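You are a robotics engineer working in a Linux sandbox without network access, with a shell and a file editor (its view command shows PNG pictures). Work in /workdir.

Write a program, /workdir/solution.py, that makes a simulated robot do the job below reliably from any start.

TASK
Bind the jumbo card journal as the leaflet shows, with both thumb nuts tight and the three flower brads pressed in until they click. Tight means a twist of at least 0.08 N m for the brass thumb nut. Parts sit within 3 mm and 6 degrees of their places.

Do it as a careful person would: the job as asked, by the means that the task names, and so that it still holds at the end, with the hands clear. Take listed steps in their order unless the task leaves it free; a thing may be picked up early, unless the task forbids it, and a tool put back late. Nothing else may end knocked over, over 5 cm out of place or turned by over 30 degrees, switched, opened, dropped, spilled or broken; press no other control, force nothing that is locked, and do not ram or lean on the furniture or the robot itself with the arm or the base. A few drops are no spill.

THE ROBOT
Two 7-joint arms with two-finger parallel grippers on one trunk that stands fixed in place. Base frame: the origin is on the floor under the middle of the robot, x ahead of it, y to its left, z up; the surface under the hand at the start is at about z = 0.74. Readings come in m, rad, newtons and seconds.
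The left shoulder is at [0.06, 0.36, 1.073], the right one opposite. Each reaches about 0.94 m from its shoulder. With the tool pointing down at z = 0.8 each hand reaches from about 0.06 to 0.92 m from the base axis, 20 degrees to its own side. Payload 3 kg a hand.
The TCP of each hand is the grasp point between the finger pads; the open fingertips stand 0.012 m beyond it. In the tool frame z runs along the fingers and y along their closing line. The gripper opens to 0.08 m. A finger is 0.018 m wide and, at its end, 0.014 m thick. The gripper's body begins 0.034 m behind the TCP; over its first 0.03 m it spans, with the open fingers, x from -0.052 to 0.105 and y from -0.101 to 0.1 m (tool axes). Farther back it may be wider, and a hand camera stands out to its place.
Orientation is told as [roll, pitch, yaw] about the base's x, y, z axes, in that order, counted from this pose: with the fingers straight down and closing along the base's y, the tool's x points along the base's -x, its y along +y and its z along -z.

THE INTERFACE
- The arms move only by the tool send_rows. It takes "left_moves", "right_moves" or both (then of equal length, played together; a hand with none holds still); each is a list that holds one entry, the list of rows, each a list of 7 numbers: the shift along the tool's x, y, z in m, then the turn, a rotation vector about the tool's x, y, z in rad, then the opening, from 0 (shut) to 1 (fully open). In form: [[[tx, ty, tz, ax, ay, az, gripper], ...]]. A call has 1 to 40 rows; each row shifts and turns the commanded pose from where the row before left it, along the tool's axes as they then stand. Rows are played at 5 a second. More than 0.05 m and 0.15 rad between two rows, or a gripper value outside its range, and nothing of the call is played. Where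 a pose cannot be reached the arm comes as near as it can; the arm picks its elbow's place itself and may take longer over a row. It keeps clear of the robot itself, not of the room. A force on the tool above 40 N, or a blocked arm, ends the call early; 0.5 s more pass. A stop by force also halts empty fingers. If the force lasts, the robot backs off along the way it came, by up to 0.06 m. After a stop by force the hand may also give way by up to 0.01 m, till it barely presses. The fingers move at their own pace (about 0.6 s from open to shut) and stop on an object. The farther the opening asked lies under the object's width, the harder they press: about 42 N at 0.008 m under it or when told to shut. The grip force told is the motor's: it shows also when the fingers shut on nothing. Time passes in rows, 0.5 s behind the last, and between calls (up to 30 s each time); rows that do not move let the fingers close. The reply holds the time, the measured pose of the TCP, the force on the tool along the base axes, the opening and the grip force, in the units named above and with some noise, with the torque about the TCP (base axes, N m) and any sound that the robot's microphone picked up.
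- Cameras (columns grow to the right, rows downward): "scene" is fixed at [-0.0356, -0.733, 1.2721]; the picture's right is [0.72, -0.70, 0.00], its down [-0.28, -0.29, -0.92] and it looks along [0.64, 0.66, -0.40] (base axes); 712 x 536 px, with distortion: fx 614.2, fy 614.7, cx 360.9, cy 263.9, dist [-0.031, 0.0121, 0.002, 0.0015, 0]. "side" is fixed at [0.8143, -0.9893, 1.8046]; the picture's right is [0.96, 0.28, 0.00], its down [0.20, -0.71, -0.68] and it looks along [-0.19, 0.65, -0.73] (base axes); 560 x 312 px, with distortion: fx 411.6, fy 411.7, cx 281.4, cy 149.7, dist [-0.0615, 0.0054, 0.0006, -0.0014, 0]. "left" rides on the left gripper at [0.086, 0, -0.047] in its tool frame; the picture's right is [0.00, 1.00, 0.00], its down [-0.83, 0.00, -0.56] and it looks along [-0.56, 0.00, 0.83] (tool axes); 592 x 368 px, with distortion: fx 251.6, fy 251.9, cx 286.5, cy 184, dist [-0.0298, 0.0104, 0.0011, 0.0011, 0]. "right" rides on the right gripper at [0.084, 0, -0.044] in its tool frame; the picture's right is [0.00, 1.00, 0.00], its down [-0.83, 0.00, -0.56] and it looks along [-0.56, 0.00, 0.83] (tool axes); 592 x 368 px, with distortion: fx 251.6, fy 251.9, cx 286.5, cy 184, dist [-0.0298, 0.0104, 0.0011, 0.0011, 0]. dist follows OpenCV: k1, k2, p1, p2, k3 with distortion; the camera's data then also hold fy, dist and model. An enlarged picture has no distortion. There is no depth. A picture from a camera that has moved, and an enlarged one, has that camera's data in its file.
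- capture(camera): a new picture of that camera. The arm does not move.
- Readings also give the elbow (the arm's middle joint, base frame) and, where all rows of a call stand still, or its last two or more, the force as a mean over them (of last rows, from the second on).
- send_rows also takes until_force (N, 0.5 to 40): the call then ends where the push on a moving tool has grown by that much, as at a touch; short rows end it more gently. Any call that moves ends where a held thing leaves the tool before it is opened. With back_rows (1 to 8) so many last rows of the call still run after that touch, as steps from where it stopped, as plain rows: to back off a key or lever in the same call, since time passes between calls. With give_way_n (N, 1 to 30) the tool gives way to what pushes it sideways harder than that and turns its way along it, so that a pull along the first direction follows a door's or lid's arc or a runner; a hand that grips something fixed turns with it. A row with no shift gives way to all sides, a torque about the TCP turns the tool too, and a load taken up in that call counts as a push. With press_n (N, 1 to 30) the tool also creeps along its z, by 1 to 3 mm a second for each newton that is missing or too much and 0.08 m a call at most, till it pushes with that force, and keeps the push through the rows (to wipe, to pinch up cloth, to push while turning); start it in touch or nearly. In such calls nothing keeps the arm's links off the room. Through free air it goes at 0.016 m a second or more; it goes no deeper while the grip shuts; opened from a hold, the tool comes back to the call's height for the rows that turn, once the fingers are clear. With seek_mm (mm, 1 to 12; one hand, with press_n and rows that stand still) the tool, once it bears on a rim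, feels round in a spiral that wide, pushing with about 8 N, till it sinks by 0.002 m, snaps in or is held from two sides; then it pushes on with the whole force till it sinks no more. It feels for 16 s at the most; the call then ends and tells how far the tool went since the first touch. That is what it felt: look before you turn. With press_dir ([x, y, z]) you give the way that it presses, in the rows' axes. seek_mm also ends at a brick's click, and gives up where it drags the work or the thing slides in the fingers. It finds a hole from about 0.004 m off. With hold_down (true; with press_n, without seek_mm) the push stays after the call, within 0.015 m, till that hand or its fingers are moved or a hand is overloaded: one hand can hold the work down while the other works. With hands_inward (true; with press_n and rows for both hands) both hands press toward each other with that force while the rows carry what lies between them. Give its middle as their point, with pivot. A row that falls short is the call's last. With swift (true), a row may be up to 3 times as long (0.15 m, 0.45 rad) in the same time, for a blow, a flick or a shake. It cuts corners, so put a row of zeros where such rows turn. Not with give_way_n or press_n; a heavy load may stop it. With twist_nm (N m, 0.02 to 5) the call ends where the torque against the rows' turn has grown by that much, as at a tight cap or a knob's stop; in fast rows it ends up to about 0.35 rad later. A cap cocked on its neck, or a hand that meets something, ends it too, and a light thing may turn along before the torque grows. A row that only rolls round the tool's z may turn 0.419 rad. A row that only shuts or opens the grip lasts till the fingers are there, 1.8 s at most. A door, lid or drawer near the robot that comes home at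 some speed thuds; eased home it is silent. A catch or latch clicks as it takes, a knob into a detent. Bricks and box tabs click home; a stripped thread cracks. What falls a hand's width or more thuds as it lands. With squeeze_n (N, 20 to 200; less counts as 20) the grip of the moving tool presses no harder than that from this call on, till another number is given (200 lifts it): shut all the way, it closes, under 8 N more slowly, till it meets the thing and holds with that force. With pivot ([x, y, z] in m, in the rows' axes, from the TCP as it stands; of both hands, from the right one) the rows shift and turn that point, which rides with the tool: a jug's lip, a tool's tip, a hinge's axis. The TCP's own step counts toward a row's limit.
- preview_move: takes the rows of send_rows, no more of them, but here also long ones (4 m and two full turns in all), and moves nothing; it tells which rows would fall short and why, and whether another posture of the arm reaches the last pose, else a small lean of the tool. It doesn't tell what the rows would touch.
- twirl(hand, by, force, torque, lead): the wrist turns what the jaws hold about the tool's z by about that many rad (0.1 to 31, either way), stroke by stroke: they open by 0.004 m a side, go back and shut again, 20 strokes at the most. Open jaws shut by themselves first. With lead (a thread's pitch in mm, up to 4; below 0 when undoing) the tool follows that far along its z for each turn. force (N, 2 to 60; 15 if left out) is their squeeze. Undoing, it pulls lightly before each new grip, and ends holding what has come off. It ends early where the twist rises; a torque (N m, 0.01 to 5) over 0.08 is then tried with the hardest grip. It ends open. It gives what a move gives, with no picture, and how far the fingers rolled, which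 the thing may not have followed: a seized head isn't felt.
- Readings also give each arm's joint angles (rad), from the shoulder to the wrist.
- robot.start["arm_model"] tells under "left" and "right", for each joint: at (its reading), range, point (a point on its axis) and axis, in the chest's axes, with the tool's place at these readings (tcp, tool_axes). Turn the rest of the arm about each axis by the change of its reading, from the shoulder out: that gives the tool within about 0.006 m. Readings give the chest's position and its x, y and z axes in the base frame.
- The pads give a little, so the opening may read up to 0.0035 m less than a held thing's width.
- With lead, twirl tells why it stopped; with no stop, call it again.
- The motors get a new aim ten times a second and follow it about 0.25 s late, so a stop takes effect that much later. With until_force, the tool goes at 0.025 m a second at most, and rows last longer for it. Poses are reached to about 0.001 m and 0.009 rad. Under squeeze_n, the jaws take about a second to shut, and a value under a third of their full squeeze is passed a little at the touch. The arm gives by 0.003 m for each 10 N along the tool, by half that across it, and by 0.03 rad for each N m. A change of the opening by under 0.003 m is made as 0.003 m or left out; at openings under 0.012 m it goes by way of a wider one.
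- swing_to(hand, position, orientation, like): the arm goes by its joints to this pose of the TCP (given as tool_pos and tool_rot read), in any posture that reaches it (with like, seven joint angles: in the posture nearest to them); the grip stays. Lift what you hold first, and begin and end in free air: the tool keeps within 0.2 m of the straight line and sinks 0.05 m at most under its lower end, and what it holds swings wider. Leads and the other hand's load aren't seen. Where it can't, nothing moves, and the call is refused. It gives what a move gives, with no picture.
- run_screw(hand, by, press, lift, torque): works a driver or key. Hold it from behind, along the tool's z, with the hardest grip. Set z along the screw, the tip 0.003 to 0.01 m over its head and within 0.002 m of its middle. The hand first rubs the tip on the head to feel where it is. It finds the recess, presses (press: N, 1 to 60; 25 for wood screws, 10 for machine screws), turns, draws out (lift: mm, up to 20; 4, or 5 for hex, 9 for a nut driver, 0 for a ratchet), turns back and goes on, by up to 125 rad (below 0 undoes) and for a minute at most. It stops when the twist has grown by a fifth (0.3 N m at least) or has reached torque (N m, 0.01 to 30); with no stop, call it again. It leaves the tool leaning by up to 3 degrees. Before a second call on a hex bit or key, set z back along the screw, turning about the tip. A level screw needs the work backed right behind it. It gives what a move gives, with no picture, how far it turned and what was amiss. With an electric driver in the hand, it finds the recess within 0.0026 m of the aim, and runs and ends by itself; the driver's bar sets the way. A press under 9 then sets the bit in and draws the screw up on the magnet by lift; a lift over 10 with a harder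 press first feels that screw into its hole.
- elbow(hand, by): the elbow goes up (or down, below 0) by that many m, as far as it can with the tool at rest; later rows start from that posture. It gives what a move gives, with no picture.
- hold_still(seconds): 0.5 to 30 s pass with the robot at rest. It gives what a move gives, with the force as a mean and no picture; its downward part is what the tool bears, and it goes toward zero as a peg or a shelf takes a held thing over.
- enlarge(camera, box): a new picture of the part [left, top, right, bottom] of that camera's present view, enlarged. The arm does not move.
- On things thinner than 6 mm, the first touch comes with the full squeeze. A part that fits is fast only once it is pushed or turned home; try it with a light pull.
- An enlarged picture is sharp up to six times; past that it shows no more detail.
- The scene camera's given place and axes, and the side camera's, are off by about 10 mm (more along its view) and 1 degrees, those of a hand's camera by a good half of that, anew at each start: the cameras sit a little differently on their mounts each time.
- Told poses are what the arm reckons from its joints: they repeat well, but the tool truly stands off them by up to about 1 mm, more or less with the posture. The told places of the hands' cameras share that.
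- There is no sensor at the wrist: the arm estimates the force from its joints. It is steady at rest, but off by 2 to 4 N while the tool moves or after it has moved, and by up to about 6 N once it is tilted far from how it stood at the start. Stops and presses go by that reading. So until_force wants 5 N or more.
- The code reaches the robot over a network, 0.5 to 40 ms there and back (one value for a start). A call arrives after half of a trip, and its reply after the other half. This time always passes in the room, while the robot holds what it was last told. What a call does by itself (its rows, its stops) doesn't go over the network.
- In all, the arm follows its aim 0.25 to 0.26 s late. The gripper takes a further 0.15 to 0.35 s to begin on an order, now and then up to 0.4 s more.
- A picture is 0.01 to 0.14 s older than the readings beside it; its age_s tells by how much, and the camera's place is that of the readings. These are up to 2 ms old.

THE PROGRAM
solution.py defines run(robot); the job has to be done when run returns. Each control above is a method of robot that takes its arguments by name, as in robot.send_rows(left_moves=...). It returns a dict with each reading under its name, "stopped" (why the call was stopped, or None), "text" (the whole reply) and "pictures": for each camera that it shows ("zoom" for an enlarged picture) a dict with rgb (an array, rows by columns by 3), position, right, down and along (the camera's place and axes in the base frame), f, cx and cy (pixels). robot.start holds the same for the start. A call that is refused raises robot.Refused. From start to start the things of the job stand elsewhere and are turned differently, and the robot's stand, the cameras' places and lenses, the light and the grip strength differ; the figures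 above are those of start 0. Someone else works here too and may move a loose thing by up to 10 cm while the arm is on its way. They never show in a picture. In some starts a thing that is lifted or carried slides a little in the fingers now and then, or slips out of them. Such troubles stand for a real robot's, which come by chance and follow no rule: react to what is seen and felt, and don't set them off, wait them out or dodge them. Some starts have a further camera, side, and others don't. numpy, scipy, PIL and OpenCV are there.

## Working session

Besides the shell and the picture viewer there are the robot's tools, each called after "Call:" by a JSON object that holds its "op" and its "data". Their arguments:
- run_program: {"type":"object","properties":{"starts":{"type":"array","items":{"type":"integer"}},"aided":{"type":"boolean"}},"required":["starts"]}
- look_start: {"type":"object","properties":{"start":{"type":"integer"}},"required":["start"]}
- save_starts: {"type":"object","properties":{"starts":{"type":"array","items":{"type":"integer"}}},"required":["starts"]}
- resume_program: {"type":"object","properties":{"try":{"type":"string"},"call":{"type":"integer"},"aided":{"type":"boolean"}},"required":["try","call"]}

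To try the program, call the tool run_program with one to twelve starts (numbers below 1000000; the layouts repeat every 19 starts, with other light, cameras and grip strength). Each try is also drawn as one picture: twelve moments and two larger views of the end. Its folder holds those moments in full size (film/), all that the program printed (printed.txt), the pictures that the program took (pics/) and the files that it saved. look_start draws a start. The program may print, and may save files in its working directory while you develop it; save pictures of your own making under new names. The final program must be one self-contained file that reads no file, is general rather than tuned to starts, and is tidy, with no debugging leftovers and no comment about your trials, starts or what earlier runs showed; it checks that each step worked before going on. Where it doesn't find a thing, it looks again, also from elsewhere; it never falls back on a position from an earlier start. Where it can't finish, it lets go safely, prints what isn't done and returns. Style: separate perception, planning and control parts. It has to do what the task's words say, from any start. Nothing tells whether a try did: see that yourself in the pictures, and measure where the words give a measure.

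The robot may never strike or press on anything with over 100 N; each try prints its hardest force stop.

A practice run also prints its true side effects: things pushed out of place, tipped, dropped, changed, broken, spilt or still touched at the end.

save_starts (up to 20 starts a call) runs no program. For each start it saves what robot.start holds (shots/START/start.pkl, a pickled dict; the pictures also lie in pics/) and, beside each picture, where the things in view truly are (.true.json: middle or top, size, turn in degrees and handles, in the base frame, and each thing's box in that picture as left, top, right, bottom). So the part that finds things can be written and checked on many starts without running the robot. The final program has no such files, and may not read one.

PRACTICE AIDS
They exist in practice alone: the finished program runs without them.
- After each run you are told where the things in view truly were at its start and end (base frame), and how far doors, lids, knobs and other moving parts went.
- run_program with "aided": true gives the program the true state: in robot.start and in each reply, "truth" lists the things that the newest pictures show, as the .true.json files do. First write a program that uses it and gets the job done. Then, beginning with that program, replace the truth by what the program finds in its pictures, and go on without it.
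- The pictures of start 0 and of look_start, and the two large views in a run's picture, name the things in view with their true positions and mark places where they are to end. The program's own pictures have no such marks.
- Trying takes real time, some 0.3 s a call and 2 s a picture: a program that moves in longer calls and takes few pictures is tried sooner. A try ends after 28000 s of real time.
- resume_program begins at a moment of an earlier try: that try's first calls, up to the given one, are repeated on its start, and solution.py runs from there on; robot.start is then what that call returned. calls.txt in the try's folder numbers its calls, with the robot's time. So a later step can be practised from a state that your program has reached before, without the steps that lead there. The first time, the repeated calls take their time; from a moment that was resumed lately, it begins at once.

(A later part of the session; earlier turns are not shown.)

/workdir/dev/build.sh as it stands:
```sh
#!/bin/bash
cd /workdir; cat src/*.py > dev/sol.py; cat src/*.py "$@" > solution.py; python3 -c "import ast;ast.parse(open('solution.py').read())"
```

```bash
cd /workdir; dev/build.sh; python3 dev/unused.py; wc solution.py; cp solution.py dev/solution_040.py; rm -rf src_040; cp -r src src_040; cat src/00_head.py src/10_geometry.py src/15_kit.py
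```

```text
def run
2305 lines; longest 122 ; >120: 11 >130: 0
  2304  12812 108361 solution.py
"""Bind the jumbo card journal: stack beads and pages on the posts, fit the cover, the nuts and the brads."""

from collections import Counter, namedtuple
from contextlib import suppress
from dataclasses import dataclass
from functools import cached_property, lru_cache
from itertools import product

import cv2
import numpy as np
from scipy.spatial.transform import Rotation

# ----------------------------------------------------------------------------
# Dimensions of the robot and of the kit (metres, radians)
# ----------------------------------------------------------------------------

MM = 1e-3
DEG = np.pi / 180
UP = np.array([0.0, 0.0, 1.0])
TABLE_Z = 0.74

TOOL_DOWN = np.diag([-1.0, 1.0, -1.0])
SHOULDER = np.array([0.06, 0.36, 1.073])
FULL_GAP = 0.08
FINGERTIP = 0.012
CAMERA_PLACE = np.array([85.8, 0.0, -47.5]) * MM
CAMERA_TILT = 0.5977
# Outline of a finger pad as the hand camera sees it: tool x, depth behind the gripping face, tool z.
PAD_OUTLINE = MM * np.array([
    (9.27, 7.8, -6.32), (9.16, 9.32, -6.04), (9.01, 9.39, 8.05), (7.5, 8.25, 10.7), (7.03, 0, 10.88),
    (5.0, 0, 11.7), (2.42, 0, 11.82), (-0.5, 1.3, 11.93), (-2.2, 0, 11.84), (-5.42, 0, 11.57),
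    (-7.92, 0, 9.79), (-8.7, 0, 5.5), (-8.3, 1.39, 3.0), (-8.55, 0, 0.8), (-8.43, 0, -5.66), (-8.38, 8.23, -5.92)])


# ----------------------------------------------------------------------------
# Geometry
# ----------------------------------------------------------------------------

def unit(v):
    v = np.asarray(v, float)
    return v / np.maximum(np.linalg.norm(v, axis=-1, keepdims=True), 1e-12)


def wrap(angle):
    return (angle + np.pi) % (2 * np.pi) - np.pi


def angle_between(a, b):
    return float(np.arccos(np.clip(unit(a) @ unit(b), -1, 1)))


def turn(rotvec):
    return cv2.Rodrigues(np.asarray(rotvec, float))[0]


def frame_about(axis):
    """A rotation matrix whose third column is the axis."""
    z = unit(axis)
    x = unit(np.cross([0, 1, 0] if abs(z[1]) < 0.9 else [1, 0, 0], z))
    return np.column_stack([x, np.cross(z, x), z])


class Pose:
    """A rigid transform; calling it maps points, @ chains it."""

    def __init__(self, R=np.eye(3), t=(0, 0, 0)):
        self.R = np.array(R, float)
        self.t = np.array(t, float)

    def __call__(self, points):
        return np.asarray(points, float) @ self.R.T + self.t

    def __matmul__(self, other):
        return Pose(self.R @ other.R, self(other.t))

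    def inv(self):
        return Pose(self.R.T, -self.t @ self.R)

    def shifted(self, by):
        return Pose(self.R, self.t + by)

    def raised(self, by):
        return self.shifted(by * UP)

    def at_height(self, z):
        return self.raised(z - self.t[2])

    def turned(self, rotvec, about):
        R = turn(rotvec)
        return Pose(R @ self.R, about + R @ (self.t - about))

    @property
    def axis(self):
        return self.R[:, 2]

    @property
    def yaw(self):
        return float(np.arctan2(self.R[1, 0], self.R[0, 0]))


def flat_pose(position, yaw=0.0):
    return Pose(turn(yaw * UP), position)


def tool_pose(position, roll=0.0, pitch=0.0, yaw=0.0):
    return Pose(Rotation.from_euler("xyz", [roll, pitch, yaw]).as_matrix() @ TOOL_DOWN, position)


def tool_angles(pose):
    """Roll, pitch and yaw of a tool pose, as the robot tells them."""
    R = pose.R @ TOOL_DOWN
    return np.array([np.arctan2(R[2, 1], R[2, 2]), -np.arcsin(np.clip(R[2, 0], -1, 1)), np.arctan2(R[1, 0], R[0, 0])])


def rotation_between(a, b):
    """The rotation vector, in the axes of pose a, that turns it like pose b."""
    return Rotation.from_matrix(a.R.T @ b.R).as_rotvec()


def separation(a, b):
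    """How far apart two poses are; a radian counts as a tenth of a metre."""
    return np.linalg.norm(a.t - b.t) + 0.07 * np.linalg.norm(a.R - b.R)


def displacement(a, b, points):
    """The most that any of the points moves from one pose to the other."""
    return np.linalg.norm(a(points) - b(points), axis=1).max()


def grid_points(*axes):
    return np.stack(np.meshgrid(*axes, indexing="ij"), -1).reshape(-1, len(axes))


@dataclass
class Solid:
    """A box, or a drum about its own z, given by the pose of its middle and its half sizes."""

    pose: Pose
    half: np.ndarray
    round: bool = False

    def moved(self, pose):
        return Solid(pose @ self.pose, self.half, self.round)

    @cached_property
    def bounds(self):
        reach = np.abs(self.pose.R) @ self.half
        return self.pose.t - reach, self.pose.t + reach

    def local(self, points):
        return (points - self.pose.t) @ self.pose.R

    def distance(self, points):
        q = self.local(points)
        beyond = np.abs(q) - self.half
        if self.round:
            beyond = np.stack([np.hypot(q[..., 0], q[..., 1]) - self.half[0], beyond[..., 2]], -1)
        return np.linalg.norm(np.maximum(beyond, 0), axis=-1) + np.minimum(beyond.max(-1), 0)

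    def hides(self, eye, points, grown=-0.03 * MM):
        """Whether the solid lies between the eye and each point."""
        origin, half = self.local(eye), self.half + grown
        d = self.local(points) - origin
        d = np.where(np.abs(d) < 1e-9, 1e-9, d)
        a, b = (-half - origin) / d, (half - origin) / d
        enter, leave = np.minimum(a, b).max(-1), np.maximum(a, b).min(-1)
        if self.round:
            square = (d[..., :2] ** 2).sum(-1)
            nearest = -(d[..., :2] @ origin[:2]) / square
            chord = np.sqrt(np.maximum(nearest ** 2 - (origin[:2] @ origin[:2] - half[0] ** 2) / square, 0))
            enter, leave = np.maximum(enter, nearest - chord), np.minimum(leave, nearest + chord)
        return (enter < leave) & (enter < 1) & (leave > 0)

    def surface(self, spacing):
        """Points spread over the solid's surface."""
        cube = grid_points(*[np.linspace(-1, 1, int(np.ceil(2 * size / spacing)) + 1) for size in self.half])
        cube = cube[np.abs(cube).max(1) == 1]
        if self.round:
            cube[:, :2] = unit(cube[:, :2]) * np.abs(cube[:, :2]).max(1, keepdims=True)
        return self.pose(cube * self.half)


def box(low, high):
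    """A box between two corners given in millimetres."""
    low, high = MM * np.array(low, float), MM * np.array(high, float)
    return Solid(Pose(t=(low + high) / 2), np.abs(high - low) / 2)


def drum(radius, low, high, x=0, y=0):
    """An upright cylinder given in millimetres."""
    return Solid(Pose(t=MM * np.array([x, y, (low + high) / 2])), MM * np.array([radius, radius, (high - low) / 2]), True)


def clearance(solids, points, enough):
    """The least distance from the solids of each group of points (the last but one axis), up to enough."""
    every = points.reshape(-1, 3)
    low, high = every.min(0) - enough, every.max(0) + enough
    least = np.full(points.shape[:-2], enough)
    for solid in solids:
        if (solid.bounds[0] < high).all() and (solid.bounds[1] > low).all():
            least = np.minimum(least, solid.distance(points).min(-1))
    return least


def in_sight(solids, eye, points, grown=-0.03 * MM):
    seen = np.ones(np.shape(points)[:-1], bool)
    for solid in solids:
        seen &= ~solid.hides(eye, points, grown)
    return seen


# An outline is an array of rows: x, y, z of a point on an edge, then the edge's direction.

def line_edge(a, b, count, margin=0.1):
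    a, b = np.asarray(a, float), np.asarray(b, float)
    share = np.linspace(margin, 1 - margin, count)[:, None]
    return np.hstack([a + share * (b - a), np.tile(unit(b - a), (count, 1))])


def circle_edge(centre, radius, count):
    a = (np.arange(count) + 0.5) * 2 * np.pi / count
    cos, sin, zero = np.cos(a), np.sin(a), np.zeros(count)
    return np.column_stack([centre[0] + radius * cos, centre[1] + radius * sin, centre[2] + zero, -sin, cos, zero])


def rectangle_edge(x0, x1, y0, y1, z, count):
    """The outline of a level rectangle given in millimetres."""
    corners = MM * np.array([(x0, y0, z), (x1, y0, z), (x1, y1, z), (x0, y1, z)])
    return np.vstack([line_edge(a, b, count) for a, b in zip(corners, np.roll(corners, -1, axis=0))])


def flank_edge(solid, eye, count):
    """The two lines along which the eye sees the sides of an upright drum end."""
    x, y, _ = solid.local(eye)
    radius, _, height = solid.half
    angles = np.arctan2(y, x) + np.array([-1, 1]) * np.arccos(radius / max(np.hypot(x, y), radius))
    sides = solid.pose.t + radius * np.column_stack([np.cos(angles), np.sin(angles), (0, 0)])
    return np.vstack([line_edge(side - height * UP, side + height * UP, count, 0.15) for side in sides])


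def placed_outline(pose, outline):
    return np.hstack([pose(outline[:, :3]), outline[:, 3:] @ pose.R.T])


# ----------------------------------------------------------------------------
# Models of the hand and of the kit (sizes in millimetres)
# ----------------------------------------------------------------------------

def finger_solids(gap):
    segments = (((-9, 0, -6), (9, 14.5, 12)), ((-10, 8, -14), (10, 21, -6)), ((-10.5, 11, -36), (10.5, 27, -14)))
    return [box(*(np.array(segment) + (0, gap / MM / 2, 0)) * (1, side, 1)) for segment in segments for side in (-1, 1)]


@lru_cache(maxsize=None)
def finger_points(gap):
    """Points on the fingers, close together round the tips."""
    rim = np.vstack([np.linspace(a, b, int(np.linalg.norm((b - a)[::2]) / (2.5 * MM)) + 1, endpoint=False)
                     for a, b in zip(PAD_OUTLINE[1:14], PAD_OUTLINE[2:15])]) * (1, 0, 1)
    tips = [(rim + (0, gap / 2 + depth * MM, 0)) * (1, side, 1) for depth in (0, 5, 10, 14.5) for side in (-1, 1)]
    return np.vstack(tips + [solid.surface(8 * MM) for solid in finger_solids(gap)[2:]])


PALM_POINTS = np.vstack([box(low, high).surface(spacing * MM) for low, high, spacing in (
    ((-20, -100, -34), (20, 100, -34), 8), ((-31, -102, -110), (31, 102, -50), 30), ((-52, -16, -80), (-30, 16, -46), 12),
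    ((40, -30, -49), (96, 30, -49), 10), ((100, -30, -90), (112, 30, -70), 15), ((-50, -50, -250), (50, 50, -130), 50))])


class Round:
    """A turned part. Its z points up once it is fitted; its origin is the middle of the first drum, the one to grip."""

    def __init__(self, drums, rings, brass):
        self.solids = [drum(*sizes) for sizes in drums]
        self.rings = np.vstack([circle_edge((0, 0, z * MM), radius * MM, int(12 + 3 * radius)) for radius, z in rings])
        self.reversible = len(drums) == 1
        self.handle = self.solids[0]
        self.radius, _, self.half_height = self.handle.half
        self.foot = -min(low for _, low, _ in drums) * MM
        self.points = np.vstack([solid.surface(4 * MM) for solid in self.solids])
        self.skin = self.handle.surface(2.6 * MM)
        self.brass = np.full(len(self.skin), brass)

    def jaw_lines(self, pose, along):
        """Lines (direction, middle, width) along which the jaws can close; along is a level direction to include."""
        level = unit(np.cross(UP if abs(pose.axis[2]) < np.cos(4 * DEG) else along, pose.axis))
        return [(turn(pose.axis * spin) @ level, pose.t, 2 * self.radius) for spin in np.arange(0, 360, 15) * DEG]

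    def silhouette(self, eye):
        return [flank_edge(solid, eye, int(1.6 * solid.half[2] / MM)) for solid in self.solids]

    def outline(self, eye):
        outline = np.vstack([self.rings] + self.silhouette(eye))
        return outline[in_sight(self.solids, eye, outline[:, :3])]


class Brad(Round):
    """A brass head with a rounded upper edge and a flower on top, on a pin."""

    def __init__(self):
        super().__init__([(7.95, -3, 3), (1.46, -9, -3)], [(7.95, -3), (6.77, 4.2)], True)
        self.brass = (self.skin[:, 2] < self.half_height) | (np.hypot(*self.skin.T[:2]) > 7 * MM)

    def silhouette(self, eye):
        edge = circle_edge((0, 0, self.half_height), 6.75 * MM, 36)
        outward, sight = unit(edge[:, :3] * (1, 1, 0)), eye - edge[:, :3]
        slope = np.arctan(-(outward * sight).sum(1) / sight[:, 2])
        edge[:, :3] += 1.2 * MM * (np.cos(slope)[:, None] * outward + np.sin(slope)[:, None] * UP)
        return super().silhouette(eye) + [edge[slope > 0]]


class Card:
    """A page or a cover. Its origin is the middle of its upper face, its y points to the spine."""

    reversible = False

    def __init__(self, length, width, thickness, block, panel, holes, posts=()):
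        x, y = length / 2, width / 2
        self.foot = thickness * MM
        self.sheet = box((-x, -y, -thickness), (x, y, 0))
        self.handle = box((block[0], block[2], 0), (block[1], block[3], 8.4))
        self.posts = [drum(2.45, 0, POST_HEIGHT / MM - 1.8, *post[:2] / MM) for post in posts]
        self.solids = [self.sheet, self.handle] + self.posts
        self.marks = np.vstack([rectangle_edge(-x, x, -y, y, 0, 16), rectangle_edge(*panel, 0, 14),
                                rectangle_edge(*block, 8.4, 7)]
                               + [circle_edge(centre, radius * MM, 16) for centre, radius in holes])
        self.points = np.vstack([self.sheet.surface(10 * MM), self.handle.surface(10 * MM)])

    def jaw_lines(self, pose, _along):
        """Lines across the block; jaws that close off its middle slide the card along."""
        offsets = MM * np.array([(0, 0), (0, -10), (0, 10), (-16, 0), (16, 0)])
        return [(sign * pose.R[:, k], pose(self.handle.pose.t) + pose.R[:, [k, 1 - k]] @ offset, 2 * self.handle.half[k])
                for k, sign, offset in product((0, 1), (-1, 1), offsets)]

    def outline(self, eye):
        outline = np.vstack([self.marks] + [flank_edge(post, eye, 12) for post in self.posts])
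        return outline[in_sight(self.solids[1:], eye, outline[:, :3])]


class Post:
    """The threaded end of a binding post. Its origin is the middle of its tip."""

    solids = [drum(2.49, -11, -1.8), drum(2.38, -35, -12)]

    def outline(self, eye):
        outline = np.vstack([circle_edge((0, 0, 0), 1.5 * MM, 14), circle_edge((0, 0, -1.8 * MM), 2.49 * MM, 20)]
                            + [flank_edge(solid, eye, 12) for solid in self.solids])
        return outline[(outline[:, 2] != -1.8 * MM) | (outline[:, :2] @ eye[:2] < 0)]


class Hole:
    """The rim of a hole for a brad."""

    @staticmethod
    def outline(_eye):
        return circle_edge((0, 0, 0), 2.1 * MM, 28)


POST_HEIGHT = 63.4 * MM
BEAD_HEIGHT = 9 * MM
THREAD_LENGTH = 8 * MM
SHOULDER_DEPTH = 12 * MM
THREAD_PITCH = 0.8 * MM
POSTS = MM * np.array([(36, 42.5, 0), (-36, 42.5, 0)])
BRAD_HOLES = MM * np.array([(-41, 13.9, 0), (-41, -11.1, 0), (-41, -36.1, 0)])

BEAD = Round([(7.47, -4.47, 4.47)], [(7.47, 4.47), (7.47, -4.47), (3.05, 4.47), (3.05, -4.47)], False)
NUT = Round([(10.2, -3.7, 3.7), (6.43, -6.85, -3.7), (9.0, 3.7, 5.3)],
            [(10.2, 3.7), (10.2, -3.7), (9.0, 5.3), (6.43, -6.85), (2.8, -6.85)], True)
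BRAD, POST, HOLE = Brad(), Post(), Hole()
PAGE = Card(124, 104, 1.5, (-15, 15, -20, 10), (-48.15, 44.25, -39.7, 28.05), [(post, 3.35) for post in POSTS])
COVER = Card(130, 108, 2.4, (-15, 15, -28, 12), (-26.6, 56, -46.2, 25),
             [(post, 3.1) for post in POSTS] + [(hole, 2.1) for hole in BRAD_HOLES])
BACK_COVER = Card(130, 108, 2.4, (-15, 15, -20, 10), (-26.6, 56, -46.2, 25), [], POSTS)

# The work board has its origin in the middle of its upper face, under the jig.
BOARD_Z = TABLE_Z + 0.01
BOARD = box((-150, -370, -10), (150, 370, 0))
TABLE = box((-405, -600, -60), (390, 600, -10))
HOLDER = box((-127, -358, 0), (-103, -237, 10))
COVER_REST = [box((12, y - 5, 0), (132, y + 5, 8)) for y in (-110, -190)]
LEAFLET = box((0, -211, -5), (150, 211, 330)).moved(Pose(turn((0, 31 * DEG, 0)), (0.173, 0, -0.006)))
BRACKETS = [box(np.multiply(low, (sx, sy, 1)), (73.5 * sx, 62.5 * sy, 5))
            for low in ((41.5, 54.5, 0), (65.5, 30.5, 0)) for sx in (-1, 1) for sy in (-1, 1)]
FIXTURES = [TABLE, BOARD, HOLDER, LEAFLET] + COVER_REST + BRACKETS

SHAPES = {"brown bead": BEAD, "white bead": BEAD, "nut": NUT, "brad": BRAD, "front cover": COVER,
          "green page": PAGE, "pink page": PAGE, "yellow page": PAGE, "blue page": PAGE}
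LAYERS = (("brown bead", "green page"), ("white bead", "pink page"), ("brown bead", "yellow page"),
          ("white bead", "blue page"), ("brown bead", "front cover"))
# Hues as log(red / green) and log(blue / green), against the grey of the table.
CARD_HUES = {"green page": (-0.22, -0.45), "pink page": (0.36, 0.11), "yellow page": (0.17, -0.78),
             "blue page": (-0.22, 0.29), "front cover": (-0.6, 0.06)}


@dataclass(eq=False)
class Part:
    kind: str
    pose: Pose

    @property
    def shape(self):
        return SHAPES[self.kind]

    @property
    def solids(self):
        return [solid.moved(self.pose) for solid in self.shape.solids]
```

```bash
cd /workdir; cat src/40_hand.py src/42_arms.py
```

```text
# ----------------------------------------------------------------------------
# Control: one arm with its gripper and camera
# ----------------------------------------------------------------------------

ROW_TIME = 0.2
FASTEST_ROLL = 0.41
WIDEST_ARM_ROLL = 0.9


class Mishap(Exception):
    """An attempt went wrong; another one may work."""


class Unfinished(Exception):
    """The job cannot go on."""


class Hand:
    """Moves one arm from its measured pose to wanted poses and takes pictures with its camera."""

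    def __init__(self, robot, name, readings):
        self.robot, self.name, self.readings = robot, name, readings
        self.side = 1 if name == "left" else -1
        self.mount = nominal_mount()
        self.opening = self.gap
        self.aim, self.aim_checks = self.pose, 1
        self.clicks = 0
        self.first_joints = [float(angle) for angle in self.reading("joint angles")]
        self.lens = robot.capture(camera=name)["pictures"][name]

    def reading(self, key):
        return self.readings[f"{self.name}_{key}"]

    @property
    def pose(self):
        return tool_pose(self.reading("tool_pos"), *self.reading("tool_rot"))

    @property
    def gap(self):
        return float(self.reading("finger_gap"))

    @property
    def push(self):
        """The upward force on the tool."""
        return float(self.reading("contact_force")[2])

    @property
    def is_wound_up(self):
        """Whether the upper arm has rolled over, which shortens the arm's reach and makes it less exact."""
        return abs(self.reading("joint angles")[2]) > WIDEST_ARM_ROLL

    def call(self, control, **arguments):
        try:
            reply = control(**arguments)
        except self.robot.Refused as refusal:
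            self.forget_aim()
            raise Mishap(f"the robot refused: {refusal}") from refusal
        self.readings.update(reply)
        self.clicks += any(sound in str(reply.get("heard")) for sound in ("snap", "click"))
        return reply

    def row(self, step=np.zeros(6), opening=None):
        opening = self.opening if opening is None else opening
        return [float(value) for value in step] + [float(np.clip(opening / FULL_GAP, 0, 1))]

    def send(self, rows, **options):
        for first in range(0, len(rows), 40):
            reply = self.call(self.robot.send_rows, **{f"{self.name}_moves": [rows[first:first + 40]]}, **options)
            if reply["stopped"]:
                break
        return reply

    def settle(self):
        for _ in range(4):
            before = self.pose
            self.send([self.row()])
            if np.linalg.norm(self.pose(CAMERA_PLACE) - before(CAMERA_PLACE)) < 0.4 * MM:
                break

    def open_to(self, gap):
        self.opening = gap
        self.send([self.row()] * 2)

    def shut(self, squeeze):
        self.opening = 0.0
        self.send([self.row()] * 3, squeeze_n=squeeze)

    def move(self, *poses, speed=0.22, spin=0.65, **options):
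        return self.follow(path_through(self.side, (self.aim,) + poses, speed * ROW_TIME, spin * ROW_TIME), **options)

    def follow(self, path, **options):
        """Play a row for each pose of the path, and keep track of the pose that the arm is left aiming at."""
        steps = [(a, (b.t - a.t) @ a.R, rotation_between(a, b)) for a, b in zip([self.aim] + path, path)]
        reply = self.send([self.row(np.r_[shift, rotvec]) for _, shift, rotvec in steps], **options)
        self.aim, pose = path[-1], self.pose
        if reply["stopped"]:
            passed = [a @ Pose(turn(share * rotvec), share * shift)
                      for a, shift, rotvec in steps for share in np.linspace(0, 1, 21)]
            self.aim, self.aim_checks = min(passed, key=lambda aim: separation(aim, pose)), 1
        elif not options:
            self.aim_checks = min(self.aim_checks + 1, 8) if separation(self.aim, pose) < 3 * MM else 1
            share = 1 / self.aim_checks
            self.aim = self.aim @ Pose(turn(share * rotation_between(self.aim, pose)), share * self.aim.inv()(pose.t))
        return reply

    def forget_aim(self):
        self.aim, self.aim_checks = self.pose, 1

    def restore_posture(self):
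        """Swing the arm back into the posture that it began in; the tool ends where it is now."""
        self.call(self.robot.swing_to, hand=self.name, position=self.pose.t.tolist(),
                  orientation=tool_angles(self.pose).tolist(), like=self.first_joints)
        self.forget_aim()

    def wind(self, angle, width):
        """Take light hold of a round thing, roll it clockwise with a slight push, let go and roll back."""
        count = int(np.ceil(angle / FASTEST_ROLL))
        roll, push = np.array([0, 0, 0, 0, 0, angle / count]), np.array([0, 0, 1.2 * MM, 0, 0, 0])
        forth = [self.row(step, width - 3 * MM) for step in [np.zeros(6), push] + [roll] * count]
        back = [self.row(step) for step in [np.zeros(6), -push] + [-roll] * count]
        if self.send(forth + back, squeeze_n=200)["stopped"]:
            self.forget_aim()

    def twirl(self, **options):
        reply = self.call(self.robot.twirl, hand=self.name, **options)
        self.opening = self.gap
        self.forget_aim()
        return reply

    def picture(self, box):
        return self.call(self.robot.enlarge, camera=self.name, box=[round(edge) for edge in box])["pictures"]["zoom"]

    def box_round(self, point, radius):
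        """The part of the camera's picture that shows a ball given in the tool frame."""
        x, y, depth = self.mount.inv()(point)
        depth = max(depth, 0.02)
        size = np.array(self.lens["rgb"].shape[1::-1], float)
        ray = np.array([x, y]) / depth
        r2 = min(ray @ ray, 2.0)
        k1, k2 = self.lens.get("dist", (0, 0))[:2]
        middle = [self.lens["cx"], self.lens["cy"]] + self.lens["f"] * ray * (1 + k1 * r2 + k2 * r2 * r2)
        half = size * np.clip(self.lens["f"] * radius / depth * np.hypot(1, ray[1]) / size[1], 1 / 12, 0.5)
        middle = np.clip(middle, half, size - half)
        return np.r_[middle - half, middle + half]

    def view(self, box):
        return View(self.picture(box), self.pose, self.mount, self.gap)

    def look(self, point, radius):
        return self.view(self.box_round(self.pose.inv()(point), radius))

    def look_all_over(self):
        """Enlarged views that together cover the camera's picture down to the fingers."""
        size = np.array(self.lens["rgb"].shape[1::-1])
        corners = grid_points((0, 0.31, 0.62), (0, 0.337))
        return [self.view(np.r_[corner * size, (corner + 0.38) * size]) for corner in corners]

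    def look_in_hand(self, point, radius):
        """A view of a point given in the tool frame, with the tool frame as its world."""
        return View(self.picture(self.box_round(point, radius)), Pose(), self.mount, self.gap)

    def pad_views(self, radius):
        return [PadView(self.picture(self.box_round(pad_corners(side).mean(0), radius)), side) for side in (-1, 1)]

    def centred_pad_views(self):
        """Close views of the open pads, aimed by means of wider ones."""
        rough = calibrate_mount(self.pad_views(0.032))
        if rough.support > GOOD_SUPPORT:
            self.mount = rough.pose
        return self.pad_views(0.019)


# ----------------------------------------------------------------------------
# Control: both arms in the scene
# ----------------------------------------------------------------------------

class Arms:
    """Takes one hand at a time across the table while the other waits at its side."""

    def __init__(self, robot, scene):
        readings = dict(robot.start)
        self.hands = {1: Hand(robot, "left", readings), -1: Hand(robot, "right", readings)}
        self.scene = scene

    @property
    def clicks(self):
        return sum(hand.clicks for hand in self.hands.values())

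    def nearest(self, point):
        return min(self.hands.values(), key=lambda hand: np.linalg.norm(hand.pose.t - point))

    def travel(self, hand, end, load=None):
        for _ in range(2):
            if hand.move(*plan_route(hand.side, hand.aim, end, self.scene.solids(), hand.gap, load))["stopped"]:
                raise Mishap("the hand was stopped on its way")
            hand.settle()
            if separation(hand.pose, end) < 5 * MM:
                return
        raise Mishap("the hand did not arrive")

    def park(self, hand):
        rest = tool_pose((0.45, hand.side * 0.5, 1.0), yaw=hand.side * 0.3)
        if separation(hand.pose, rest) > 0.02:
            self.travel(hand, rest)
        if hand.is_wound_up:
            with suppress(Mishap):
                hand.restore_posture()

    def take(self, side):
        """The hand on that side, once the other is out of its way and its own arm is in a good posture."""
        self.park(self.hands[-side])
        if self.hands[side].is_wound_up:
            self.park(self.hands[side])
        return self.hands[side]

    def calibrate(self, hand):
        """Find how a hand's camera sits, from its fingers in front of different backgrounds."""
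        if hand.gap < FULL_GAP - MM:
            hand.open_to(FULL_GAP)
        best, views = Fit(hand.mount, 0.0, 0), hand.centred_pad_views()
        for x, y in ((0.45, 0.5), (0.4, 0.3), (0.6, 0.4)):
            if best.support < 0.94:
                self.travel(hand, tool_pose((x, hand.side * y, 1.0), yaw=hand.side * 0.3))
                views = views[-2:] + hand.centred_pad_views()
                best = max(best, calibrate_mount(views), key=lambda fit: fit.support)
        if best.support < GOOD_SUPPORT:
            raise Unfinished(f"the {hand.name} camera does not show its fingers")
        hand.mount = best.pose
```

```bash
cd /workdir; cat src/50_job.py
```

```text
# ----------------------------------------------------------------------------
# The job
# ----------------------------------------------------------------------------

ATTEMPTS = 14


class Job:
    """Works through the leaflet's steps, going on only when a step is seen or felt to be done."""

    def __init__(self, robot):
        self.scene = Scene()
        self.arms = Arms(robot, self.scene)
        self.lookout = Lookout(self.arms, self.scene)
        self.to_do = list(STEPS)

    def carry_out(self, step, transfer):
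        """Carry out one transfer; after a mishap the part is left lying and the hand is clear of it."""
        handling = Handling(self.arms, self.scene, transfer)
        try:
            if transfer.final:
                seat = self.lookout.measure_seat(handling.hand, step, transfer.place)
                handling.pick()
                handling.insert(step, seat)
            else:
                handling.pick()
                handling.look_at_hold()
                handling.set_down()
        except Exception as trouble:
            print(f"{transfer.part.kind}: {trouble}.")
            handling.abandon()
            raise

    def fasten(self, step, part, clicks):
        """Tighten a nut, or press a brad unless it has clicked since that count of clicks."""
        if part.shape is NUT and not NutTurning(self.arms, part, self.scene.seat(step)).tighten():
            raise Unfinished("a nut does not come tight")
        if part.shape is BRAD and self.arms.clicks == clicks:
            press_brad(self.arms, part)
            if self.arms.clicks == clicks:
                raise Mishap("it does not click")

    def put_aside(self, part, is_in_the_way):
        """Move a part to a free spot for as long as it is in the way."""
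        history = []
        while part and len(history) < 4 and is_in_the_way(part):
            transfer = self.scene.removal(part, history)
            if transfer is None:
                return
            history.append(transfer)
            with suppress(Mishap):
                self.carry_out(None, transfer)
            part = self.lookout.find_again(part)

    def make_room(self, part):
        """Look closely at a neighbour that keeps the hand from a part, and move it if it really does."""
        def blocked(_neighbour=None):
            return self.scene.removal(part) is None

        neighbour = blocked() and self.scene.hindrance(part)
        if neighbour:
            self.put_aside(self.lookout.find_again(neighbour), blocked)

    def plan(self, step, history, part):
        """The next transfer for a step; if there is none, the table is searched and room is made round its parts."""
        scene = self.scene
        transfer = scene.choose(step, history, part) or scene.choose(step, history, self.lookout.find_another(step.kind))
        for other in list(scene.loose):
            if transfer is None and other.kind == step.kind and other in scene.loose:
                self.make_room(other)
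                transfer = scene.choose(step, history, other)
        return transfer

    def clear_behind_jig(self):
        """Move the small parts out from behind the jig that the growing journal would shut in."""
        for part in list(self.scene.loose):
            if part in self.scene.loose and self.scene.will_be_shut_in(part):
                with suppress(Mishap):
                    self.make_room(part)
                    self.put_aside(part, self.scene.will_be_shut_in)

    def do_step(self, step):
        scene, clicks = self.scene, self.arms.clicks
        history, trouble = [], "it does not get to its place"
        part = next((part for part in scene.loose if part.kind == step.kind and step.kind in CARD_HUES), None)
        for _ in range(ATTEMPTS):
            try:
                part = part and self.lookout.follow(part, step)
                if part and scene.is_seated(step, part.pose):
                    self.fasten(step, part, clicks)
                    scene.count_as_fitted(step, part)
                    return
                transfer = self.plan(step, history, part)
                if transfer is None:
                    raise Unfinished(f"{step.kind}: it is not found where a hand can take it")
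                part = transfer.part
                history.append(transfer)
                self.carry_out(step, transfer)
            except Mishap as mishap:
                trouble = str(mishap)
        raise Unfinished(f"{step.kind}: {trouble}")

    def square_up(self):
        """Straighten the front cover if fastening has pushed it aside."""
        cover = next(part for part in self.scene.fitted if part.shape is COVER)
        for _ in range(2):
            with suppress(Mishap):
                fit = self.lookout.fit_card(cover)
                seen = flat_pose(fit.pose.t, fit.pose.yaw).at_height(cover.pose.t[2])
                if fit.support < FAIR_SUPPORT or not 1.5 * MM < displacement(seen, cover.pose, BRAD_HOLES) < 8 * MM:
                    return
                straighten_cover(self.arms, seen, cover.pose)

    def bind(self):
        for hand in self.arms.hands.values():
            self.arms.calibrate(hand)
        self.lookout.search(lambda: not self.scene.missing())
        while self.to_do:
            if self.to_do[0].kind in CARD_HUES:
                self.clear_behind_jig()
            self.do_step(self.to_do[0])
            self.to_do.pop(0)
        self.square_up()

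    def withdraw(self):
        for hand in self.arms.hands.values():
            with suppress(Mishap):
                self.arms.park(hand)


def run(robot):
    job = Job(robot)
    try:
        job.bind()
        print("The journal is bound: both nuts are tight and the three brads have clicked.")
    except Exception as trouble:
        undone = ", ".join(step.kind for step in job.to_do) or "squaring up the cover"
        print(f"Stopped ({trouble}). Not done: {undone}.")
    job.withdraw()
```

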